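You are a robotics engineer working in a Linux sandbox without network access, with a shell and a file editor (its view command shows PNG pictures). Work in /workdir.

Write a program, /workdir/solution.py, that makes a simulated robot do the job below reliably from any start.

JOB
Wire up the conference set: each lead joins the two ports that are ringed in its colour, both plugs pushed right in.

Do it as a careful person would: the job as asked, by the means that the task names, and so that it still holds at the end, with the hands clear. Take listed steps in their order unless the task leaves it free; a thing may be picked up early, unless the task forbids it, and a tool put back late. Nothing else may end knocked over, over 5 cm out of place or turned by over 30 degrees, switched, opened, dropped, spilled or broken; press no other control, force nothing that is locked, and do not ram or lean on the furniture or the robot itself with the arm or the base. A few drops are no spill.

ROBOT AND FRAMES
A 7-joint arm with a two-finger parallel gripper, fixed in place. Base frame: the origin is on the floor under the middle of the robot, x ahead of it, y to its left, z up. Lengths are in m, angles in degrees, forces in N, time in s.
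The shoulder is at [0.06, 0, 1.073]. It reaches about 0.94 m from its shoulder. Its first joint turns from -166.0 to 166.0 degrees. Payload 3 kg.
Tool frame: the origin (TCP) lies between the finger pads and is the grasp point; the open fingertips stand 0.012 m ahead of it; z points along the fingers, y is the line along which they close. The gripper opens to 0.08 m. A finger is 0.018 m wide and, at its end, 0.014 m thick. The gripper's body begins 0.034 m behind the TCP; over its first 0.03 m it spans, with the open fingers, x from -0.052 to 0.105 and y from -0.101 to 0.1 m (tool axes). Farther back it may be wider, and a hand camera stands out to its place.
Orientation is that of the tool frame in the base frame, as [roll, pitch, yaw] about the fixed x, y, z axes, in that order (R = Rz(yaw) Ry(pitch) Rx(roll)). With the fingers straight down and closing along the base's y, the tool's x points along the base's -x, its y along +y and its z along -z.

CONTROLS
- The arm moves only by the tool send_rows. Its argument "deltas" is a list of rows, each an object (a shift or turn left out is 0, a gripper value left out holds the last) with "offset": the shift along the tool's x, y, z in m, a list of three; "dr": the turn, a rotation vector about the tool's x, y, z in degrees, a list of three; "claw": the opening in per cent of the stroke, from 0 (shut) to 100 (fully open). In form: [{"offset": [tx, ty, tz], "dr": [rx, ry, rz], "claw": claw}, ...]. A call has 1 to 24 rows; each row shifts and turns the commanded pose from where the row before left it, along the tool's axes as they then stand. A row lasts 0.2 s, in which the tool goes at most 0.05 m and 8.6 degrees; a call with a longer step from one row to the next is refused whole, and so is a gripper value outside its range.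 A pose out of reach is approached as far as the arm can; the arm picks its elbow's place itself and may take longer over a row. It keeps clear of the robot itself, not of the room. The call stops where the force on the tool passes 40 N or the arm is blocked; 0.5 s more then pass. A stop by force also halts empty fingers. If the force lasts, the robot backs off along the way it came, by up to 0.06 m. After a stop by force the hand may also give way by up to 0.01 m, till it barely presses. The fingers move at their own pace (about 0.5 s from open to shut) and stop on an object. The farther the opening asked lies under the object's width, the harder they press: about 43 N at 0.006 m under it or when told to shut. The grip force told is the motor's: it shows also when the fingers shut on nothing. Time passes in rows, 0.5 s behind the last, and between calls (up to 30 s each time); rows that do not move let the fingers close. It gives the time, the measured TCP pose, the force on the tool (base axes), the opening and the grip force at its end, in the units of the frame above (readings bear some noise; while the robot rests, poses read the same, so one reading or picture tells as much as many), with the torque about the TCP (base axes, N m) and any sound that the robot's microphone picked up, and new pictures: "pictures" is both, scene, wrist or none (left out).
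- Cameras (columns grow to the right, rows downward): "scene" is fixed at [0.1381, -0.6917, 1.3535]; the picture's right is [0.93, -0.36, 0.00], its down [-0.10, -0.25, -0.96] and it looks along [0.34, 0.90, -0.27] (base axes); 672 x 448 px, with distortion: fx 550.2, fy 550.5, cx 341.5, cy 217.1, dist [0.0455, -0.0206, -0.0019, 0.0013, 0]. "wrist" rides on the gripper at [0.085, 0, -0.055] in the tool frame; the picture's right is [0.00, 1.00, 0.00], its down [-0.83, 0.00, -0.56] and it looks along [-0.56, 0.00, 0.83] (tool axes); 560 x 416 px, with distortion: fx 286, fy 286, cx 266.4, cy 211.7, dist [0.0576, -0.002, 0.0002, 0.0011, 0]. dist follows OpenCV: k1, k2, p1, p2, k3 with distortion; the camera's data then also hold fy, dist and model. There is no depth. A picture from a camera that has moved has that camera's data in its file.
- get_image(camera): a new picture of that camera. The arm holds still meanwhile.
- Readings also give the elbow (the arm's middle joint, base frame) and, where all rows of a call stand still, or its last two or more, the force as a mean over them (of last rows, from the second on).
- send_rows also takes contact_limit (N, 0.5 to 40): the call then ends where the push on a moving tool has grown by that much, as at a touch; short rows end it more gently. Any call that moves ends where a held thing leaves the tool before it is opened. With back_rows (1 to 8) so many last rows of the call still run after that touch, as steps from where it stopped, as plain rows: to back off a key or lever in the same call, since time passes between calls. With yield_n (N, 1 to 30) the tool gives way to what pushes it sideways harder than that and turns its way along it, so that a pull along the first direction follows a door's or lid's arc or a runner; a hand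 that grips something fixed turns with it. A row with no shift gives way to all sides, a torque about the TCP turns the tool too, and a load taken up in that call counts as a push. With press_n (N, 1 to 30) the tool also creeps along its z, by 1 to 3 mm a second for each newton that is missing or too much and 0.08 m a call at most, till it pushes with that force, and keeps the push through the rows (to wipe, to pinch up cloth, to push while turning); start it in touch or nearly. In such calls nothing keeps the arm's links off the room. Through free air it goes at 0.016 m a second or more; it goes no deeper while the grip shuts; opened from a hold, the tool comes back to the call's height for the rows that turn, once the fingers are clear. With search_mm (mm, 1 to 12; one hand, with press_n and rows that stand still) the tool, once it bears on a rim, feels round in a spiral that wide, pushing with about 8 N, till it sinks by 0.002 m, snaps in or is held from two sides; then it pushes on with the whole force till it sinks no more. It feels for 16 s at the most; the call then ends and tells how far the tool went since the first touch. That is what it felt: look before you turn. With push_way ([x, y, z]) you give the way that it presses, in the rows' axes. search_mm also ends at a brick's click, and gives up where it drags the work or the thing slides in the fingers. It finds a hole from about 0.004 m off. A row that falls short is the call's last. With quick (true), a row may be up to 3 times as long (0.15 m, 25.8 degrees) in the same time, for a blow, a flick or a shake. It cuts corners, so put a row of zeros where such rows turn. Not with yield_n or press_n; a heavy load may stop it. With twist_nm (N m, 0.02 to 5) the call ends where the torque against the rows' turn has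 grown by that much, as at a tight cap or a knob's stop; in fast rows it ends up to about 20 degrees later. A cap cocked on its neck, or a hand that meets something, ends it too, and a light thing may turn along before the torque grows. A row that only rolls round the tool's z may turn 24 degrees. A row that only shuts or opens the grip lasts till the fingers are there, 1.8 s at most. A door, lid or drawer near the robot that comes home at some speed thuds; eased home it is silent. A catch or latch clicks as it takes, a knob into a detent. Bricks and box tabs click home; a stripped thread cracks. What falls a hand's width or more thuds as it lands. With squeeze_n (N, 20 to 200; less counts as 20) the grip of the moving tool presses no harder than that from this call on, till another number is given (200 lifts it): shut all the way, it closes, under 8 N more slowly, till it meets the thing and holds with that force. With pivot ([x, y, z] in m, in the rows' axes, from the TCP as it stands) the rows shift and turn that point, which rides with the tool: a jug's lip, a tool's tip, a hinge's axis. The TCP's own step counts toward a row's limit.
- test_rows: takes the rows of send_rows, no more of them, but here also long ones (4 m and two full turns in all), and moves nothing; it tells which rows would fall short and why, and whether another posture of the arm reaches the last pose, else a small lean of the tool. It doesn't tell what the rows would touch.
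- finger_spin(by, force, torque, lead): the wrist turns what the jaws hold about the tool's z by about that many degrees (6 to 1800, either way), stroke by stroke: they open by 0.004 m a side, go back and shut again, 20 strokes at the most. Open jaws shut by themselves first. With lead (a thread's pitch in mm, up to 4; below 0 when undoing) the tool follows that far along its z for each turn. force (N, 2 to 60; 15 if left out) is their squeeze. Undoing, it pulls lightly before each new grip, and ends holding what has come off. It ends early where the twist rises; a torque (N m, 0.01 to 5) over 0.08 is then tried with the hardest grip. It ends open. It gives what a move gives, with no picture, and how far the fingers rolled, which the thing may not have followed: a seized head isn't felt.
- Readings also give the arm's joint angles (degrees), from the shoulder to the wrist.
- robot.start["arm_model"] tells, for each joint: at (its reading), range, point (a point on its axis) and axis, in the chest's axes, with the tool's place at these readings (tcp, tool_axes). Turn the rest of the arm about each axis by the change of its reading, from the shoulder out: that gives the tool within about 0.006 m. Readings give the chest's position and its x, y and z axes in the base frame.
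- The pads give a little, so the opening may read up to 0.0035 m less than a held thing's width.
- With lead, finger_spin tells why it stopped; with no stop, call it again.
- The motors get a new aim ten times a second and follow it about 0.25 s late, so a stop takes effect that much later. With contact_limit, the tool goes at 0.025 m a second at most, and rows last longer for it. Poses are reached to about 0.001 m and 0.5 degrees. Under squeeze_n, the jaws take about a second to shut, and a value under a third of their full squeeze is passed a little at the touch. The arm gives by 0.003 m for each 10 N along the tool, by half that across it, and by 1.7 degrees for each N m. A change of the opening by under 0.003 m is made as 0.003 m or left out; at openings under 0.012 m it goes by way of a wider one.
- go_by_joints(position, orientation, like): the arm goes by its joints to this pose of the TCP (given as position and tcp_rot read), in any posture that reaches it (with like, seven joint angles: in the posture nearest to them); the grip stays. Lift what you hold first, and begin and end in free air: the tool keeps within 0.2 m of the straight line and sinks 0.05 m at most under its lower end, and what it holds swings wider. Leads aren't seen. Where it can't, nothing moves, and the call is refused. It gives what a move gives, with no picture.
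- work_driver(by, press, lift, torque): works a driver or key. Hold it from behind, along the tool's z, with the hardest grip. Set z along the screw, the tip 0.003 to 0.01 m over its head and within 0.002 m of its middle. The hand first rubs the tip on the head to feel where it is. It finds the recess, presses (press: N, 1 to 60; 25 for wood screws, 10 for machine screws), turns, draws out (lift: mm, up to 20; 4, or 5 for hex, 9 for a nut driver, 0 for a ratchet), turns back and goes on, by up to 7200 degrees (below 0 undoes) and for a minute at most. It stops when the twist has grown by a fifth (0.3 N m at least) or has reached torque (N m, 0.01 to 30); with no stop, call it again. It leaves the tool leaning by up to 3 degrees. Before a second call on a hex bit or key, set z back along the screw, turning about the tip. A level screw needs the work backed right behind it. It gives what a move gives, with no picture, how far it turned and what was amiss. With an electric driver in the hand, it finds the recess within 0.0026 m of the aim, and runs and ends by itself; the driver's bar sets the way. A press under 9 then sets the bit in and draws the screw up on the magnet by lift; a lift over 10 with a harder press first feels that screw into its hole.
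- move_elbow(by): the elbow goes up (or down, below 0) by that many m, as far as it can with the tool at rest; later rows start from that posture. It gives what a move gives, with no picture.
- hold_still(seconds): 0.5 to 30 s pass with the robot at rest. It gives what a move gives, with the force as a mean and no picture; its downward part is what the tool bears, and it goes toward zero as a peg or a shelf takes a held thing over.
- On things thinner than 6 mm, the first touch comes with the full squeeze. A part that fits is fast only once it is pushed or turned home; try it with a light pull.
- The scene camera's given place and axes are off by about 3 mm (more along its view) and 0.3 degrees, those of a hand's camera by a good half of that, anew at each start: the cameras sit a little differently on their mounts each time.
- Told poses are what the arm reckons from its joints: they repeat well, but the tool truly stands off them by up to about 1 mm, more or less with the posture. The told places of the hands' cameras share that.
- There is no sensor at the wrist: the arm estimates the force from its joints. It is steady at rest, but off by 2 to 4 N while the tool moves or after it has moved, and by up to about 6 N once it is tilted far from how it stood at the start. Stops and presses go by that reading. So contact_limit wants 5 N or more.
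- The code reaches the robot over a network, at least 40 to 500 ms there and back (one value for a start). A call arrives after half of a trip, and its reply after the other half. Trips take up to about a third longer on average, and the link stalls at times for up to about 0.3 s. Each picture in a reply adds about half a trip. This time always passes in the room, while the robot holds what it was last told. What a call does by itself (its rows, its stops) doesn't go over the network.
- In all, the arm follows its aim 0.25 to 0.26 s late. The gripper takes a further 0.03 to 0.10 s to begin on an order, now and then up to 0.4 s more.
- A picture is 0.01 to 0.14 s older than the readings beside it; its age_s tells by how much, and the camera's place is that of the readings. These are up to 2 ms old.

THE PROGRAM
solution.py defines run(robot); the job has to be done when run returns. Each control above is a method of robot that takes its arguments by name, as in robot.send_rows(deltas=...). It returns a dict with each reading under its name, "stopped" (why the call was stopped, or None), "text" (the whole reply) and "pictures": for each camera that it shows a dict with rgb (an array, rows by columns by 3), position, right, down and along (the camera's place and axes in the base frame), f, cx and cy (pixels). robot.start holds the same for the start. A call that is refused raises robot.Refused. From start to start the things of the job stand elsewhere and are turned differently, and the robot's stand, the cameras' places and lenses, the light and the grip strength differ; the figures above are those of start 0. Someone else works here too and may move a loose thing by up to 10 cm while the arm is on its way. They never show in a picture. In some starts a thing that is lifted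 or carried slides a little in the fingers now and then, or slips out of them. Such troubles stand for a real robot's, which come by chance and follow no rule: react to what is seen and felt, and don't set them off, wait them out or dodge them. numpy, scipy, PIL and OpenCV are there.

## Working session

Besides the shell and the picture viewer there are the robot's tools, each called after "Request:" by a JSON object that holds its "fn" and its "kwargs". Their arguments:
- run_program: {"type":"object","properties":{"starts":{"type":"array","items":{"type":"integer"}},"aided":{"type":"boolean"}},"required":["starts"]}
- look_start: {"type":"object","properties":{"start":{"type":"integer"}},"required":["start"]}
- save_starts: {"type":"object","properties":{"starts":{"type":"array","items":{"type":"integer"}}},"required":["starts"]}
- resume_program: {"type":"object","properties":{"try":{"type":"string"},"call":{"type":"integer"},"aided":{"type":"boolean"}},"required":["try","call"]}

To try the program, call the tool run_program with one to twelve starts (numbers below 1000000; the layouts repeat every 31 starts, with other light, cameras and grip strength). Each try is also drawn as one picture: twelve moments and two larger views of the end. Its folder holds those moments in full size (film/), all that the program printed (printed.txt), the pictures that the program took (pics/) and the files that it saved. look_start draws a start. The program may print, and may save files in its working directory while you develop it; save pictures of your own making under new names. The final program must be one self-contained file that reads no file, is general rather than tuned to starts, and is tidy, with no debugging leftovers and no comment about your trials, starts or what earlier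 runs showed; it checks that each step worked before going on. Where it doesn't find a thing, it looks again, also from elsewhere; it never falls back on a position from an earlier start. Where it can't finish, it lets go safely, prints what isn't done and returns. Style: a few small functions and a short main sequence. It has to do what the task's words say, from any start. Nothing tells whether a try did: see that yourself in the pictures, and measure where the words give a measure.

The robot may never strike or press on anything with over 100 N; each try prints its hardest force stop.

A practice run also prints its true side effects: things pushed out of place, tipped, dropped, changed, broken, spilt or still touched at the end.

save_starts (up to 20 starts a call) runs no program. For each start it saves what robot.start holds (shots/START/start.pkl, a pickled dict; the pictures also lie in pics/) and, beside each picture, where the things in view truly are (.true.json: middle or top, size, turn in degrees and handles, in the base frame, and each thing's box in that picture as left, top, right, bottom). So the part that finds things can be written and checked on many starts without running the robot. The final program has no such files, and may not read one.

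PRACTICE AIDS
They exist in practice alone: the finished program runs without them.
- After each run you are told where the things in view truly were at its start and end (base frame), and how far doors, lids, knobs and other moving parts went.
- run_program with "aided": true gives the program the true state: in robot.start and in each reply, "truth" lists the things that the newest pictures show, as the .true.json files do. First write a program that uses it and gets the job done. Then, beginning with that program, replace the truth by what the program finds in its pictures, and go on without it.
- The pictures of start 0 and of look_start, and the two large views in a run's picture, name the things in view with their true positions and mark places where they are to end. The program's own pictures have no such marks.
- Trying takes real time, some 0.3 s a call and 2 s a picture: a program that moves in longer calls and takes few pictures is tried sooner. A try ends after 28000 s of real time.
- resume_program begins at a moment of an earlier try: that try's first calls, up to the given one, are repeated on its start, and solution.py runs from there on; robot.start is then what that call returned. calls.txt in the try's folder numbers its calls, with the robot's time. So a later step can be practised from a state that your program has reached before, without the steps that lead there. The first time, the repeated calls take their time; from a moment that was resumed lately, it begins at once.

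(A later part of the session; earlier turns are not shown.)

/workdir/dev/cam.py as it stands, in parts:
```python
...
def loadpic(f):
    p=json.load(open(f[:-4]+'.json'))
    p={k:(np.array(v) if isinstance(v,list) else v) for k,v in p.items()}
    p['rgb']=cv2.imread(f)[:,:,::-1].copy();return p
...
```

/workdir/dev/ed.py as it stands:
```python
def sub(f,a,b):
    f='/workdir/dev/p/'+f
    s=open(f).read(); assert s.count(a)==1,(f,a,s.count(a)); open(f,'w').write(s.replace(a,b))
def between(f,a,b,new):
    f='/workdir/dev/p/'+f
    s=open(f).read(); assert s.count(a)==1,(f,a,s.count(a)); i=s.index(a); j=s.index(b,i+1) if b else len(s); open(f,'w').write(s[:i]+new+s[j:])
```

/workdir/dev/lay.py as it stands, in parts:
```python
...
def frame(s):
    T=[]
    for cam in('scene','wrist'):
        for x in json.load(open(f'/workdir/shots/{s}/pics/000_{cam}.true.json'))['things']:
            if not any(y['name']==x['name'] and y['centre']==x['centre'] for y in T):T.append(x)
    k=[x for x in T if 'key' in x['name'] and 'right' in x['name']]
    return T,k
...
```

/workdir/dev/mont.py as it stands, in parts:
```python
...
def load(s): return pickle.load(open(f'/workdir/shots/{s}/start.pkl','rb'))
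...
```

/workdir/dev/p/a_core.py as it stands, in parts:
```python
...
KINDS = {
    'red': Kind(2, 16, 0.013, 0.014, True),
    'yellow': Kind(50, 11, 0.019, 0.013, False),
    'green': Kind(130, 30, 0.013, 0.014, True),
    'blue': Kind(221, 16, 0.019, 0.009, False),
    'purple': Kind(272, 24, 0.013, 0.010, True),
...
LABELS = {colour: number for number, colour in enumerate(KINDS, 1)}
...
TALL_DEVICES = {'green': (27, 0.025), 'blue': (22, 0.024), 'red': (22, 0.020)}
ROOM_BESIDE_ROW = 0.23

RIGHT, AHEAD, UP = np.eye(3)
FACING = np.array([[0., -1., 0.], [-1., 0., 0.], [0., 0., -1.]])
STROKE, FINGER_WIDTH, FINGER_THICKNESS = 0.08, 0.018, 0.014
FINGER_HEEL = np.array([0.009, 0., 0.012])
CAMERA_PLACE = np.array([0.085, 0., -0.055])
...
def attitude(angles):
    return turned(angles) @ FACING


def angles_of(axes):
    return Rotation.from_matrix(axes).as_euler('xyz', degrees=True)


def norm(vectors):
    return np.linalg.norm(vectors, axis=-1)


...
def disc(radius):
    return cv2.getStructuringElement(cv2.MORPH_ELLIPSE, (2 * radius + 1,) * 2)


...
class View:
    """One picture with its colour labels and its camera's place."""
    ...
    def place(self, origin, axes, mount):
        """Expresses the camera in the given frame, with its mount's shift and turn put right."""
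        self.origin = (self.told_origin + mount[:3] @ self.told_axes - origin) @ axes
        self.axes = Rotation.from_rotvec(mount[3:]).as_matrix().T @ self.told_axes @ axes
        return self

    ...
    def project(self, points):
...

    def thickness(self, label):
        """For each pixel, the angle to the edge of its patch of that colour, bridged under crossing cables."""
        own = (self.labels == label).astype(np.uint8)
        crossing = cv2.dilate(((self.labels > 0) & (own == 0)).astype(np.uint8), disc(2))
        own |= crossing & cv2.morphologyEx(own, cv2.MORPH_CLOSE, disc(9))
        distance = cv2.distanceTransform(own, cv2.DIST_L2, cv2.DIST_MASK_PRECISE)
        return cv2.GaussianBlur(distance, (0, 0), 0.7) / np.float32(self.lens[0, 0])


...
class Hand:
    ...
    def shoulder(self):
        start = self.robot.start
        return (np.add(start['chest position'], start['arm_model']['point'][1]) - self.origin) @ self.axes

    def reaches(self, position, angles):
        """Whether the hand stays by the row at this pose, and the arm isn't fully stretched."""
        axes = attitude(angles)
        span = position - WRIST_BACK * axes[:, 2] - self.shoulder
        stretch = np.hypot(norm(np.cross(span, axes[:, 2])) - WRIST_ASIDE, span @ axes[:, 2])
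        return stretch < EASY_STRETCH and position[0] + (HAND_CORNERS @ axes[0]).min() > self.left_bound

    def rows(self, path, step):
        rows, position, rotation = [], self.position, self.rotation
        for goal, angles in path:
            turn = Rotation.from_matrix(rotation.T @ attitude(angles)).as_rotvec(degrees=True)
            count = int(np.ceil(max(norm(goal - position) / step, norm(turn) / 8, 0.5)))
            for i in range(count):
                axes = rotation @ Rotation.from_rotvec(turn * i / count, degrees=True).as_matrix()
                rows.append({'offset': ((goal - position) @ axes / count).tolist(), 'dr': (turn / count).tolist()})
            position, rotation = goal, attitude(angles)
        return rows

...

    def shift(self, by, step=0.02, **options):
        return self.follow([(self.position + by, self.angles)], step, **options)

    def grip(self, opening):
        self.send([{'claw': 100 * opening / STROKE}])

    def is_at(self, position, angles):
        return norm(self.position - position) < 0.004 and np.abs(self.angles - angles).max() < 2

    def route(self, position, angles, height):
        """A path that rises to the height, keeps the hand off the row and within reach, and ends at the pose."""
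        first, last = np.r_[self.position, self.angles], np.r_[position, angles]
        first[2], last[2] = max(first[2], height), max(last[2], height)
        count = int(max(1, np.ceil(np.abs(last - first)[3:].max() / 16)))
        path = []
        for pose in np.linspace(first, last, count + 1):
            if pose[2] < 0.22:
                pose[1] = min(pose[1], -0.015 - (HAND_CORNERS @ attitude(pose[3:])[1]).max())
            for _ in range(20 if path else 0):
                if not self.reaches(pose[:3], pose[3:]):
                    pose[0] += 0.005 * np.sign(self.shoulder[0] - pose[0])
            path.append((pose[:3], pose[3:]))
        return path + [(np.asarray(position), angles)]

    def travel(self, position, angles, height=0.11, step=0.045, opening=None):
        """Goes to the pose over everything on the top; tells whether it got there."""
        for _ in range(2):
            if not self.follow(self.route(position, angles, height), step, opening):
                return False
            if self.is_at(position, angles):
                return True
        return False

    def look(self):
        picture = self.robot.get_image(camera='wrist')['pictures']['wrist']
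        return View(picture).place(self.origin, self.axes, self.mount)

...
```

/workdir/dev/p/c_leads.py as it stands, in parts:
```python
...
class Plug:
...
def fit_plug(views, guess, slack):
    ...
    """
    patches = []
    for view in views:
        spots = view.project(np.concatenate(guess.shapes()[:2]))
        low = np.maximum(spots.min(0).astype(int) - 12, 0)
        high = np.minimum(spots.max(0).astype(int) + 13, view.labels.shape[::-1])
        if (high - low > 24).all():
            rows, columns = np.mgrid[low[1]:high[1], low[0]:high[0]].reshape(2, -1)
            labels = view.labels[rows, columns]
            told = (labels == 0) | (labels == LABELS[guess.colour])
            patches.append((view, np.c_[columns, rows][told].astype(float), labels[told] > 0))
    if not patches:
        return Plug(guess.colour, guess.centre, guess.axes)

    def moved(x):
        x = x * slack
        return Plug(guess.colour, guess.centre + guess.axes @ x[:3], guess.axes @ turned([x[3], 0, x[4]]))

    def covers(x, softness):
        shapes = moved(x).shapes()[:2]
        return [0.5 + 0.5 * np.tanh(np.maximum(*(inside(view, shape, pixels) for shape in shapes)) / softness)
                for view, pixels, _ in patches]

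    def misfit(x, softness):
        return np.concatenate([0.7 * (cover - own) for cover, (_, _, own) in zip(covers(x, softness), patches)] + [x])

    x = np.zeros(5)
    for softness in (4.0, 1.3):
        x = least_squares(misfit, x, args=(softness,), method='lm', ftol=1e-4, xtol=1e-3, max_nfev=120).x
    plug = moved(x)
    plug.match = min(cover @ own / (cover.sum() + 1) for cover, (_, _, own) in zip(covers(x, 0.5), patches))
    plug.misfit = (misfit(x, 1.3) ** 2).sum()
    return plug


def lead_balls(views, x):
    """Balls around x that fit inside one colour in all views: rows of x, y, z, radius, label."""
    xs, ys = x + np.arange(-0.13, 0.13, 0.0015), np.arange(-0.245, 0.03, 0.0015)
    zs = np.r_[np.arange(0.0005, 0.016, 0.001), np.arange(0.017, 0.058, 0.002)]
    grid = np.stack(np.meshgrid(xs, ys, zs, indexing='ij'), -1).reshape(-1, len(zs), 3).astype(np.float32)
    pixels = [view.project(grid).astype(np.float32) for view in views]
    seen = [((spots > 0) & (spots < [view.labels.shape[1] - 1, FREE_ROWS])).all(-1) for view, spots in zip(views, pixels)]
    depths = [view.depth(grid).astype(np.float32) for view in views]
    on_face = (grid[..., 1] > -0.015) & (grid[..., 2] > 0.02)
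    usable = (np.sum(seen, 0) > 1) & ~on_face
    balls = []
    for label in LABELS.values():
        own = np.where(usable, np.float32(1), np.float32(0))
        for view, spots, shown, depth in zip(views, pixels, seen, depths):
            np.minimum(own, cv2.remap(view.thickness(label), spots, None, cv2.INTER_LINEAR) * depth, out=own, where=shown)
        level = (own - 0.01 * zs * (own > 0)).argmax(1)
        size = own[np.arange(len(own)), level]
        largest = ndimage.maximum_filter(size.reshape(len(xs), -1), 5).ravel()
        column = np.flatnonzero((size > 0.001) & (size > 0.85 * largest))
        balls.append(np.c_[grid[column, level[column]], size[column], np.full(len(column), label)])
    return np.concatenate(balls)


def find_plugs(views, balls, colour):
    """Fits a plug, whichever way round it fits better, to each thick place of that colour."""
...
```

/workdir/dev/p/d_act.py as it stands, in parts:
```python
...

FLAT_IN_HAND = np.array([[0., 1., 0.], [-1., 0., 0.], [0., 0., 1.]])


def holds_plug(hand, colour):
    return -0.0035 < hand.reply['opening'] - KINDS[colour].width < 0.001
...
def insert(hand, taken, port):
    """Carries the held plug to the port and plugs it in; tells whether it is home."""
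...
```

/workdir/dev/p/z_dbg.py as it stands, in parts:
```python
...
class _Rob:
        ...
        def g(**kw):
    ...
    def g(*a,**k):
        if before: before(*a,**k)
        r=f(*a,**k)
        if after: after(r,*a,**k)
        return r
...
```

View /workdir/viz/a.png

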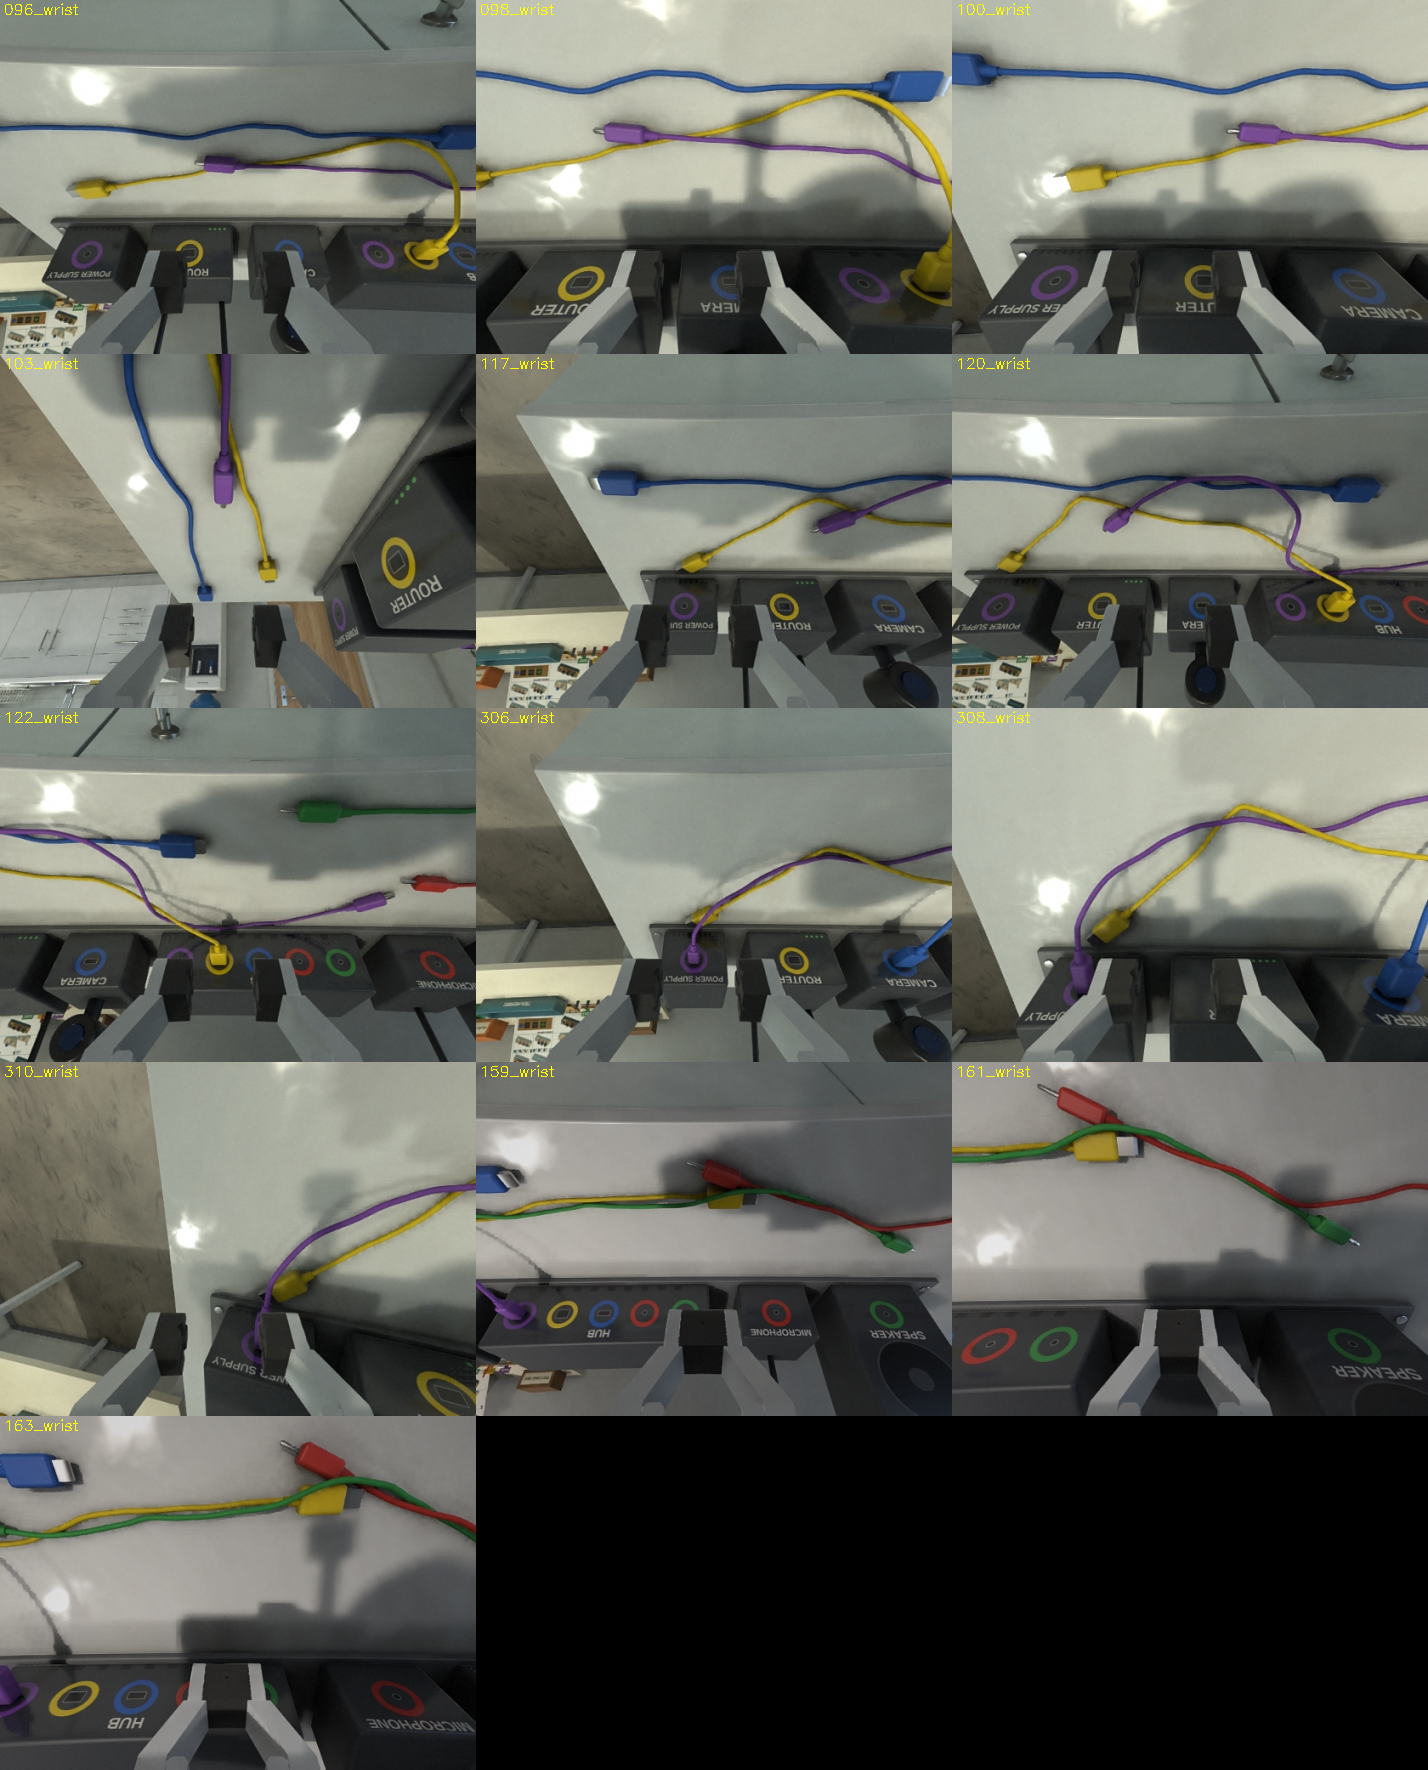

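```bash
cd /workdir/dev; cat t11.py; python t11.py 014_start5 -0.218 159 161 163; cp ../viz/a.png /tmp/a5.png; python t11.py 014_start15 0.419 306 308 310; cp ../viz/a.png /tmp/a15.png; python t11.py 014_start15 0.274 096 098 100; head -1 ../runs/014_start12/log.txt; cat kin.py | head -40
```

```text
import sys,pickle,time
exec(''.join(open('/workdir/dev/p/'+f).read() for f in('a_core.py','b_ports.py','c_leads.py','d_act.py')))
from cam import loadpic
run=sys.argv[1];x=float(sys.argv[2])
d=pickle.load(open(f'../runs/{run}/frame.pkl','rb'))
V=[View(loadpic(f'../runs/{run}/pics/{n}_wrist.png')).place(d['origin'],d['axes'],d['mount']) for n in sys.argv[3:]]
print(spot_plugs(V[0]))
t=time.time();b=lead_balls(V,x);print(len(b),time.time()-t)
for c in KINDS:
    for p in find_plugs(V,b,c): print(c,(p.centre*1e3).round(1),angles_of(p.axes).round(1),p.match)
print(time.time()-t)
[('red', array([-0.22565887, -0.16197361,  0.0065    ])), ('yellow', array([-0.22145051, -0.13933644,  0.0065    ])), ('green', array([-0.40557316, -0.07886567,  0.0065    ])), ('blue', array([-0.03092101, -0.15914419,  0.0065    ]))]
329 0.5379786491394043
red [-221.4 -164.5    6.5] [   0.     0.  -113.8] 0.0
1.1044964790344238
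[('yellow', array([ 0.42009121, -0.02950858,  0.0065    ]))]
303 0.5104293823242188
0.6735696792602539
[('yellow', array([ 0.40571645, -0.07144742,  0.0065    ])), ('blue', array([ 0.07664723, -0.14270804,  0.0065    ])), ('purple', array([ 0.27577899, -0.11045859,  0.0065    ]))]
509 0.5101473331451416
yellow [409.3 -71.9   6.5] [  0.    0.  -80.4] 0.0
purple [ 273.7 -110.9    6.5] [  0.    0.  -93.9] 0.0
0.9007258415222168
frame [0.6838 0.2467 0.927 ] [0.0 0.0 -48.5] mount (1.0 1.1 0.6) [-0.2 0.2 -0.1] # 36
import numpy as np,pickle
from scipy.spatial.transform import Rotation as Rot
from scipy.optimize import least_squares
from mont import load
def model(s):
    d=load(s);return d['arm_model'],np.array(d['chest position'])
def fk(m,ch,q):
    p=np.array(m['tcp']);R=np.array(m['tool_axes']).T
    for i in range(6,-1,-1):
        Q=Rot.from_rotvec(np.array(m['axis'][i])*np.radians(q[i]-m['at'][i])).as_matrix();c=np.array(m['point'][i])
        p=c+Q@(p-c);R=Q@R
    return p+ch,R
def ik(m,ch,p,R,q0=None):
    lo,hi=np.array(m['range']).T
    q0=np.array(m['at']) if q0 is None else q0
    def res(q):
        a,B=fk(m,ch,q);return np.r_[(a-p)*1e3,np.degrees(Rot.from_matrix(B@R.T).as_rotvec())*5,(q[2])*1e-3]
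    s=least_squares(res,q0,bounds=(lo,hi));return s.x,np.linalg.norm(s.fun[:6])
```

```bash
cd /workdir/dev; cat > t14.py <<'E'
# t14.py run x picA picB picC : balls top/side view + fits
import sys,pickle,time
exec(''.join(open('/workdir/dev/p/'+f).read() for f in('a_core.py','b_ports.py','c_leads.py','d_act.py')))
from cam import loadpic
COL={1:(0,0,255),2:(0,200,200),3:(0,200,0),4:(255,80,0),5:(255,0,200)}
_f=fit_plug
def fit_plug(v,g,s):
    r=_f(v,g,s);print('  fit',g.colour,(g.centre*1e3).round(0),angles_of(g.axes)[2].round(),'->',(r.centre*1e3).round(1),angles_of(r.axes).round(),'match %.2f misfit %.0f'%(r.match,r.misfit));return r
rows=[]
for spec in sys.argv[1:]:
    run,x,y,*pics=spec.split(',');x=float(x);y=float(y)
    d=pickle.load(open(f'../runs/{run}/frame.pkl','rb'))
    V=[View(loadpic(f'../runs/{run}/pics/{n}_wrist.png')).place(d['origin'],d['axes'],d['mount']) for n in pics]
    b=lead_balls(V,x);print(spec)
    P=[p for c in KINDS for p in find_plugs(V,b,c)]
    ims=[]
    for v in V:
        c=v.project(np.array([x,y,.0065])).astype(int);im=cv2.cvtColor(v.picture['rgb'],cv2.COLOR_RGB2BGR).copy()
        lab=np.zeros_like(im)
        for k,col in COL.items(): lab[v.labels==k]=col
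        cr=lambda a:cv2.resize(cv2.getRectSubPix(a,(110,80),(float(c[0]),float(c[1]))),None,fx=3,fy=3,interpolation=cv2.INTER_NEAREST)
        ims.append(cr(cv2.addWeighted(im,.6,lab,.4,0)))
    top=np.full((240,330,3),255,np.uint8);K=2500
    for q in b[np.argsort(-b[:,3])]: cv2.circle(top,(int(165-(q[0]-x)*K),int(120+(q[1]-y)*K)),max(1,int(q[3]*K)),COL[int(q[4])],1)
    rows.append(np.hstack(ims+[top]))
cv2.imwrite('../viz/a.png',np.vstack(rows))
E
python t14.py 014_start5,-0.218,-0.14,159,161,163 014_start15,0.419,-0.03,306,308,310 014_start15,0.274,-0.11,096,098,100
```

```text
014_start5,-0.218,-0.14,159,161,163
  fit red [-221. -165.    7.] -113.0 -> [-221.4 -164.5    6.2] [   0.    0. -114.] match 0.91 misfit 189
  fit red [-221. -165.    7.] 67.0 -> [-224.5 -163.     6.7] [ 4.  0. 65.] match 0.81 misfit 495
  fit yellow [-225. -141.    8.] -88.0 -> [-225.  -142.3    5.3] [ 13.   0. -90.] match 0.68 misfit 545
  fit yellow [-225. -141.    8.] 92.0 -> [-224.9 -142.3    5.9] [ 0.  0. 90.] match 0.73 misfit 394
014_start15,0.419,-0.03,306,308,310
  fit yellow [418. -31.   6.] -44.0 -> [418.8 -31.4   6.2] [ -1.   0. -48.] match 0.74 misfit 235
  fit yellow [418. -31.   6.] 136.0 -> [418.6 -31.5   6. ] [  6.   0. 135.] match 0.72 misfit 329
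014_start15,0.274,-0.11,096,098,100
  fit yellow [402. -74.   9.] -82.0 -> [409.3 -71.9   7.1] [  0.   0. -80.] match 0.93 misfit 208
  fit yellow [402. -74.   9.] 98.0 -> [409.  -71.8   6.7] [  5.   0. 103.] match 0.90 misfit 298
  fit purple [ 273. -110.    6.] -94.0 -> [ 273.7 -110.9    7.1] [ -2.  -0. -94.] match 0.90 misfit 171
  fit purple [ 273. -110.    6.] 86.0 -> [ 268.8 -110.     6.6] [-1.  0. 82.] match 0.82 misfit 348
```

View /workdir/viz/a.png

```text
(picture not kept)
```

```bash
cd /workdir; grep -h "passed its limit" runs/01[24]_start*/log.txt | cut -c1-230; echo; grep -h -A1 "nudge cost.*drag" runs/01[24]_start*/log.txt | grep -c nudge; for f in runs/01[24]_start*/log.txt; do echo "$(echo $f | cut -c6-16) $(awk '/== connect/{k=$4" "$7} /  found/&&(k=="yellow its"||k=="blue its"){printf "%s %s %s ", substr(k,1,1),$3,$4} /  grasp/&&(k=="yellow its"||k=="blue its"){printf "g=%s; ", ($2=="None"?"-":$3)}' $f | cut -c1-170)"; done
```

```text
     #204 {'contact_limit': 36} (470.8 -24.1 60.3) F [-5.2 -4.1 2.1] op 12.2 snap stopped in row 17: the force on the tool passed its limit at 40 N (the readings are from after the stop); the   
     #321 {'contact_limit': 24} (237.3 -31.8 61.1) F [-4.0 -4.4 1.1] op 18.1  stopped in row 12: the force on the tool passed its limit at 41 N (the readings are from after the stop); the   
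     #322 {'contact_limit': 36} (237.4 -31.5 61.5) F [-3.4 -3.4 0.6] op 18.1  stopped in row 12: the force on the tool passed its limit at 40 N (the readings are from after the stop); the   
     #466 {'contact_limit': 36} (-295.1 -34.4 64.0) F [0.9 -2.8 3.6] op 11.8  stopped in row 15: the force on the tool passed its limit at 40 N (the readings are from after the stop); the   
     #476 {'contact_limit': 36} (-295.1 -32.2 62.9) F [-0.6 -1.4 2.0] op 11.7  stopped in row 14: the force on the tool passed its limit at 41 N (the readings are from after the stop); the   
     #244 {'contact_limit': 36} (73.8 -28.8 60.5) F [-2.3 -4.8 0.8] op 18.0  stopped in row 17: the force on the tool passed its limit at 42 N (the readings are from after the stop); the   
     #255 {'contact_limit': 36} (74.8 -30.1 63.5) F [-4.4 -4.9 0.0] op 18.0  stopped in row 15: the force on the tool passed its limit at 44 N (the readings are from after the stop); the   
     #457 {'contact_limit': 36} (-457.4 -29.9 58.7) F [-0.3 -5.9 -1.8] op 12.0 snap stopped in row 15: the force on the tool passed its limit at 40 N (the readings are from after the stop); the   
     #338 {'contact_limit': 36} (-109.6 -19.1 57.5) F [0.1 -6.7 1.7] op 18.0 snap stopped in row 15: the force on the tool passed its limit at 40 N (the readings are from after the stop); the   
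     #295 {'contact_limit': 24} (334.6 -26.5 57.0) F [-2.3 -8.1 4.9] op 17.8 snap stopped in row 14: the force on the tool passed its limit at 40 N (the readings are from after the stop); the   
     #74 {'contact_limit': 24} (41.5 -24.2 57.2) F [-2.2 -6.9 1.1] op 18.0  stopped in row 8: the force on the tool passed its limit at 40 N (the readings are from after the stop); the c 
     #75 {'contact_limit': 36} (41.4 -23.5 57.6) F [-1.7 -7.3 1.6] op 18.0  stopped in row 12: the force on the tool passed its limit at 42 N (the readings are from after the stop); the  
     #270 {'contact_limit': 36} (312.2 -16.0 59.4) F [-2.2 -6.4 1.0] op 18.0 snap stopped in row 16: the force on the tool passed its limit at 40 N (the readings are from after the stop); the  
     #317 {'contact_limit': 24} (-338.0 -32.9 61.0) F [3.7 -8.8 1.5] op 11.7  stopped in row 9: the force on the tool passed its limit at 40 N (the readings are from after the stop); the c 
     #318 {'contact_limit': 36} (-338.5 -31.3 60.0) F [4.2 -8.9 2.1] op 11.7 snap stopped in row 12: the force on the tool passed its limit at 41 N (the readings are from after the stop); the  
     #206 {} (394.9 -133.9 111.4) F [-3.0 5.4 -0.5] op 0.0  stopped in row 4: the force on the tool passed its limit at 53 N (the readings are from after the stop); the c 
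     #226 {'contact_limit': 36} (171.1 -25.7 63.5) F [-3.0 -8.1 1.5] op 17.8 snap stopped in row 19: the force on the tool passed its limit at 40 N (the readings are from after the stop); the  
     #430 {'contact_limit': 36} (-234.5 -25.0 58.8) F [-0.3 -7.1 1.5] op 11.8 snap stopped in row 17: the force on the tool passed its limit at 41 N (the readings are from after the stop); the  
     #221 {'contact_limit': 36} (52.1 -28.3 58.8) F [-2.4 -5.0 4.4] op 18.0 snap stopped in row 16: the force on the tool passed its limit at 41 N (the readings are from after the stop); the  
     #214 {'contact_limit': 24} (168.0 -31.4 61.0) F [-1.9 -4.1 3.5] op 18.1  stopped in row 13: the force on the tool passed its limit at 44 N (the readings are from after the stop); the  
     #215 {'contact_limit': 36} (166.8 -26.6 59.9) F [-3.1 -6.2 2.7] op 18.1 snap stopped in row 17: the force on the tool passed its limit at 41 N (the readings are from after the stop); the  
     #284 {'contact_limit': 36} (286.1 -20.8 56.7) F [-4.1 -6.6 2.8] op 18.1 snap stopped in row 16: the force on the tool passed its limit at 40 N (the readings are from after the stop); the  
     #322 {'contact_limit': 36} (-239.4 -24.1 60.4) F [-0.5 -7.7 3.1] op 11.8 snap stopped in row 18: the force on the tool passed its limit at 43 N (the readings are from after the stop); the  
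     #90 {} (346.3 -51.7 74.1) F [-14.2 2.9 0.2] op 12.3  stopped in row 13: the force on the tool passed its limit at 50 N (the readings are from after the stop); the  
     #79 {'contact_limit': 36} (347.7 -27.2 61.6) F [-3.8 -4.6 1.5] op 12.0 snap stopped in row 16: the force on the tool passed its limit at 41 N (the readings are from after the stop); the  
     #165 {'press_n': 6} (-246.9 -166.6 24.5) F [1.3 0.2 1.5] op 0.0  stopped in row 8: the force on the tool passed its limit at 40 N (the readings are from after the stop); the c 
     #249 {'press_n': 6} (-32.4 -130.3 24.3) F [-0.6 0.1 -0.2] op 0.0  stopped in row 3: the force on the tool passed its limit at 40 N (the readings are from after the stop); the c 
     #260 {'press_n': 6} (-31.5 -122.0 24.5) F [0.7 -0.7 0.6] op 0.0  stopped in row 3: the force on the tool passed its limit at 40 N (the readings are from after the stop); the c 
     #69 {'contact_limit': 36} (126.4 -19.1 60.8) F [-0.8 -7.2 4.5] op 18.2 snap stopped in row 18: the force on the tool passed its limit at 40 N (the readings are from after the stop); the  
     #208 {} (337.1 -106.3 91.0) F [-7.8 14.7 -6.6] op 0.0  stopped in row 3: the force on the tool passed its limit at 53 N (the readings are from after the stop); the c 
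     #235 {'press_n': 6} (272.3 -166.0 24.5) F [1.3 -0.8 0.6] op 0.0  stopped in row 6: the force on the tool passed its limit at 40 N (the readings are from after the stop); the c 
     #274 {'contact_limit': 36} (202.3 -27.4 60.2) F [-2.4 -4.1 1.1] op 18.1 snap stopped in row 18: the force on the tool passed its limit at 40 N (the readings are from after the stop); the  
     #110 {'contact_limit': 36} (335.2 -27.6 65.0) F [-0.6 -0.1 0.0] op 12.2  stopped in row 13: the force on the tool passed its limit at 41 N (the readings are from after the stop); the  
     #226 {'contact_limit': 24} (94.7 -29.1 59.4) F [-2.2 -3.5 3.1] op 18.2  stopped in row 13: the force on the tool passed its limit at 40 N (the readings are from after the stop); the  
     #227 {'contact_limit': 36} (94.1 -27.4 58.9) F [-1.9 -5.9 2.7] op 18.2 snap stopped in row 13: the force on the tool passed its limit at 40 N (the readings are from after the stop); the  

21
012_start1/ b (514.5 -155.6 g=0.09; y (454.7 -84.7 g=-; y (466.9 -127.6 g=1.42; 
012_start10 b (352.6 -152.5 g=0.09; b (349.8 -153.3 g=0.09; b (349.0 -153.3 g=0.09; y (290.1 -104.1 g=5.49; y (298.0 -142.0 g=0.40; 
012_start13 b (333.0 -147.1 g=0.09; y (253.4 -74.0 g=-; y (277.3 -124.9 g=1.72; 
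012_start2/ b (366.9 -165.6 g=0.09; y (300.7 -52.9 g=-; y (322.7 -125.1 g=4.34; y (322.6 -147.5 g=0.29; 
012_start24 b (608.0 -159.6 g=0.09; y (499.3 -81.4 g=0.09; 
012_start7/ b (503.6 -175.0 g=0.09; y (465.7 -68.6 g=-; y (485.6 -126.7 g=2.55; y (481.4 -155.0 g=0.09; 
014_start11 b (471.3 -140.5 g=0.43; y (408.0 -38.1 g=-; y (435.5 -129.6 g=1.67; 
014_start12 b (420.6 -45.5 g=-; b (448.8 -136.8 g=0.27; y (385.7 -156.4 g=2.88; y (390.4 -156.9 g=5.29; y (390.6 -160.5 g=5.29; y (391.6 -159.9 g=5.29; y (391.6 -160.1 g=5.29; y (392
014_start13 b (333.5 -147.1 g=0.09; y (252.0 -73.0 g=-; y (277.4 -123.9 g=1.80; 
014_start14 b (437.5 -156.8 g=0.09; y (373.1 -79.8 g=-; y (393.9 -124.3 g=4.94; y (393.4 -147.3 g=0.28; 
014_start15 b (480.5 -151.3 g=0.09; 
014_start24 b (608.3 -159.9 g=0.09; y (504.3 -81.6 g=0.09; 
014_start3/ b (449.1 -151.4 g=0.09; y (385.9 -85.9 g=4.59; y (408.7 -122.4 g=3.22; y (405.8 -150.8 g=0.09; 
014_start4/ b (351.4 -157.4 g=-; y (327.7 -138.6 g=0.29; b (207.4 -169.5 g=0.27; 
014_start5/ b (369.9 -143.3 g=0.09; y (235.5 -100.2 g=0.91; 
014_start6/ b (544.4 -174.1 g=0.09; y (482.9 -100.1 g=5.29; y (511.7 -136.8 g=1.12; 
014_start8/ b (303.2 -66.7 g=-; b (327.6 -89.4 g=-; b (331.8 -153.3 y (311.1 -171.4 g=-; y (297.6 -171.6 g=1.11; y (330.1 -153.3 g=5.29; y (329.9 -168.0 g=5.29; y (320.8 -170.6 g=5.9
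014_start9/ b (374.1 -152.0 g=0.09; y (292.7 -71.1 g=-; y (323.1 -127.0 g=4.89; y (328.6 -140.4 g=0.93; 
```

```bash
cd /workdir/dev; cp -r p p_old2; cat > /tmp/e.py <<'E'
import sys;sys.path.insert(0,'/workdir/dev')
from ed import *
# ---- core
between('a_core.py','    def rows(self, path, step):','    def shift(self','''    def within_reach(self, position, angles):
        """The place, drawn along the row towards the robot as far as the arm needs."""
        inward = np.sign(self.shoulder[0] - position[0]) * RIGHT
        places = [position + aside * inward for aside in np.arange(0, 0.1, 0.005)]
        return next((place for place in places if self.reaches(place, angles)), places[-1])

    def poses(self, path, step):
        """The path of places and angles, cut into poses that lie one row apart."""
        poses = [(self.position, self.rotation)]
        for goal, angles in path:
            position, rotation = poses[-1]
            turn = Rotation.from_matrix(rotation.T @ attitude(angles)).as_rotvec()
            count = int(np.ceil(max(norm(goal - position) / step, np.degrees(norm(turn)) / 8, 0.5)))
            poses += [(position + part * (goal - position), rotation @ Rotation.from_rotvec(part * turn).as_matrix())
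                      for part in np.arange(1, count + 1) / count]
        return poses

    def send(self, rows, **options):
        """Runs the rows and tells whether nothing stopped them."""
        self.reply = self.robot.send_rows(deltas=rows, **options)
        self.sounds += str(self.reply.get('heard') or '')
        return not self.reply['stopped']

    def follow(self, path, step=0.04, opening=None, **options):
        """Goes along the path; tells whether it came to the end."""
        poses = self.poses(path, step)
        rows = [{'offset': ((goal - position) @ rotation).tolist(),
                 'dr': Rotation.from_matrix(rotation.T @ axes).as_rotvec(degrees=True).tolist()}
                for (position, rotation), (goal, axes) in zip(poses, poses[1:])]
        if opening is not None:
            rows[0]['claw'] = 100 * opening / STROKE
        return all(self.send(rows[first:first + 24], **options) and norm(self.position - poses[:first + 25][-1][0]) < 0.01
                   for first in range(0, len(rows), 24))

''')
sub('a_core.py','''    def grip(self, opening):''','''    def rise(self, by, step=0.02, **options):
        return self.follow([(self.within_reach(self.position + by * UP, self.angles), self.angles)], step, **options)

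    def grip(self, opening):''')
sub('a_core.py','''            for _ in range(20 if path else 0):
                if not self.reaches(pose[:3], pose[3:]):
                    pose[0] += 0.005 * np.sign(self.shoulder[0] - pose[0])
            path.append((pose[:3], pose[3:]))
''','''            path.append((self.within_reach(pose[:3], pose[3:]), pose[3:]))
''')
between('a_core.py','    def travel(self','    def look(self)','''    def travel(self, position, angles, height=0.11, step=0.045, **options):
        """Goes to the pose over everything on the top; tells whether it got there."""
        for _ in range(2):
            self.follow(self.route(position, angles, height), step, **options)
            if self.reply['stopped'] or self.is_at(position, angles):
                break
        return self.is_at(position, angles)

''')
sub('a_core.py','''    def thickness(self, label):''','''    def covered(self, label):
        """The pixels that other colours cover, with their blurred edges."""
        others = ((self.labels > 0) & (self.labels != label)).astype(np.uint8)
        return (cv2.dilate(others, disc(2)) > 0) & (self.labels != label)

    def thickness(self, label):''')
sub('a_core.py','''        crossing = cv2.dilate(((self.labels > 0) & (own == 0)).astype(np.uint8), disc(2))
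        own |= crossing & cv2.morphologyEx''','''        own |= self.covered(label) & cv2.morphologyEx''')
sub('a_core.py',"STROKE, FINGER_WIDTH, FINGER_THICKNESS = 0.08, 0.018, 0.014\n","FLAT_IN_HAND = np.array([[0., 1., 0.], [-1., 0., 0.], [0., 0., 1.]])\nSTROKE, FINGER_THICKNESS = 0.08, 0.014\n")
sub('a_core.py',"ROOM_BESIDE_ROW = 0.23\n","ROOM_BESIDE_ROW, LEAST_SLACK, NEAR_ROW = 0.23, 0.11, -0.1\n")
# ---- leads
sub('c_leads.py','''            labels = view.labels[rows, columns]
            told = (labels == 0) | (labels == LABELS[guess.colour])
            patches.append((view, np.c_[columns, rows][told].astype(float), labels[told] > 0))
''','''            told = ~view.covered(LABELS[guess.colour])[rows, columns]
            patches.append((view, np.c_[columns, rows][told].astype(float), view.labels[rows, columns][told] > 0))
''')
sub('c_leads.py','''    plug.match = min(cover @ own / (cover.sum() + 1) for cover, (_, _, own) in zip(covers(x, 0.5), patches))
''','''    plug.match = np.mean([cover @ own / (cover.sum() + 1) for cover, (_, _, own) in zip(covers(x, 0.5), patches)])
''')
between('c_leads.py',"    usable = (np.sum(seen, 0) > 1)","        level = (own - 0.01","""    balls = []
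    for label in LABELS.values():
        sizes = np.array([cv2.remap(view.thickness(label), spots, None, cv2.INTER_LINEAR) * depth
                          for view, spots, depth in zip(views, pixels, depths)])
        told = np.array(seen)
        for view, spots, shown in zip(views, pixels, told):
            shown[:, :3] &= cv2.remap(view.covered(label).astype(np.uint8), spots[:, :3].copy(), None, cv2.INTER_NEAREST) == 0
        own = np.where(told, sizes, 1).min(0) * ((told.sum(0) > 1) & ~on_face)
""")
# ---- act
sub('d_act.py','''

FLAT_IN_HAND = np.array([[0., 1., 0.], [-1., 0., 0.], [0., 0., 1.]])
''','')
E
python /tmp/e.py; python t14.py 014_start5,-0.218,-0.14,159,161,163 014_start15,0.419,-0.03,306,308,310 014_start15,0.274,-0.11,096,098,100 014_start8,0.28,-0.1,231,233,235 014_start8,0.3,-0.15,256,258,260
```

```text
014_start5,-0.218,-0.14,159,161,163
  fit red [-221. -165.    7.] -113.0 -> [-221.4 -164.4    6.3] [  -0.    0. -114.] match 0.96 misfit 139
  fit red [-221. -165.    7.] 67.0 -> [-227.  -161.2    6.8] [ 0.  0. 60.] match 0.89 misfit 438
  fit yellow [-225. -141.    6.] -80.0 -> [-225.  -142.5    5.6] [ 13.   0. -90.] match 0.89 misfit 356
  fit yellow [-225. -141.    6.] 100.0 -> [-224.8 -142.6    6.2] [ 0.  0. 91.] match 0.95 misfit 167
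014_start15,0.419,-0.03,306,308,310
  fit yellow [418. -31.   6.] -47.0 -> [418.9 -31.4   6.1] [  1.   0. -49.] match 0.95 misfit 178
  fit yellow [418. -31.   6.] 133.0 -> [418.6 -31.6   6.1] [  5.   0. 134.] match 0.92 misfit 265
014_start15,0.274,-0.11,096,098,100
  fit yellow [402. -74.   9.] -82.0 -> [409.3 -71.9   7.1] [  0.   0. -80.] match 0.94 misfit 208
  fit yellow [402. -74.   9.] 98.0 -> [409.  -71.8   6.7] [  5.   0. 103.] match 0.92 misfit 298
  fit purple [ 273. -110.    6.] -94.0 -> [ 273.4 -110.8    7.2] [ -2.   0. -95.] match 0.95 misfit 140
  fit purple [ 273. -110.    6.] 86.0 -> [ 267.7 -109.5    6.5] [-1.  0. 80.] match 0.87 misfit 298
014_start8,0.28,-0.1,231,233,235
  fit yellow [ 286. -115.    6.] -73.0 -> [ 286.4 -115.2    6.1] [ -1.   0. -74.] match 0.95 misfit 205
  fit yellow [ 286. -115.    6.] 107.0 -> [ 286.  -115.2    5.9] [  5.   0. 108.] match 0.87 misfit 432
  fit blue [304. -64.   6.] -46.0 -> [303.1 -67.    7. ] [ -0.   0. -49.] match 0.94 misfit 134
  fit blue [304. -64.   6.] 134.0 -> [302.6 -67.1   6.5] [ 10.   0. 139.] match 0.90 misfit 272
014_start8,0.3,-0.15,256,258,260
  fit yellow [ 306. -170.    9.] -106.0 -> [ 311.1 -171.5    7.5] [  -3.    0. -108.] match 0.95 misfit 377
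  fit yellow [ 306. -170.    9.] 74.0 -> [ 310.7 -171.3    7.3] [ 5.  0. 72.] match 0.84 misfit 858
  fit blue [ 332. -153.    8.] -88.0 -> [ 331.7 -153.3    6.8] [ -0.   0. -87.] match 0.95 misfit 169
  fit blue [ 332. -153.    8.] 92.0 -> [ 330.8 -153.5    7.4] [10.  0. 95.] match 0.85 misfit 473
  fit purple [ 340. -117.   11.] -23.0 -> [ 340.2 -117.7    9.9] [ -8.   0. -23.] match 0.92 misfit 280
  fit purple [ 340. -117.   11.] 157.0 -> [ 339.3 -119.9    9.9] [ 11.  -0. 156.] match 0.86 misfit 363
```

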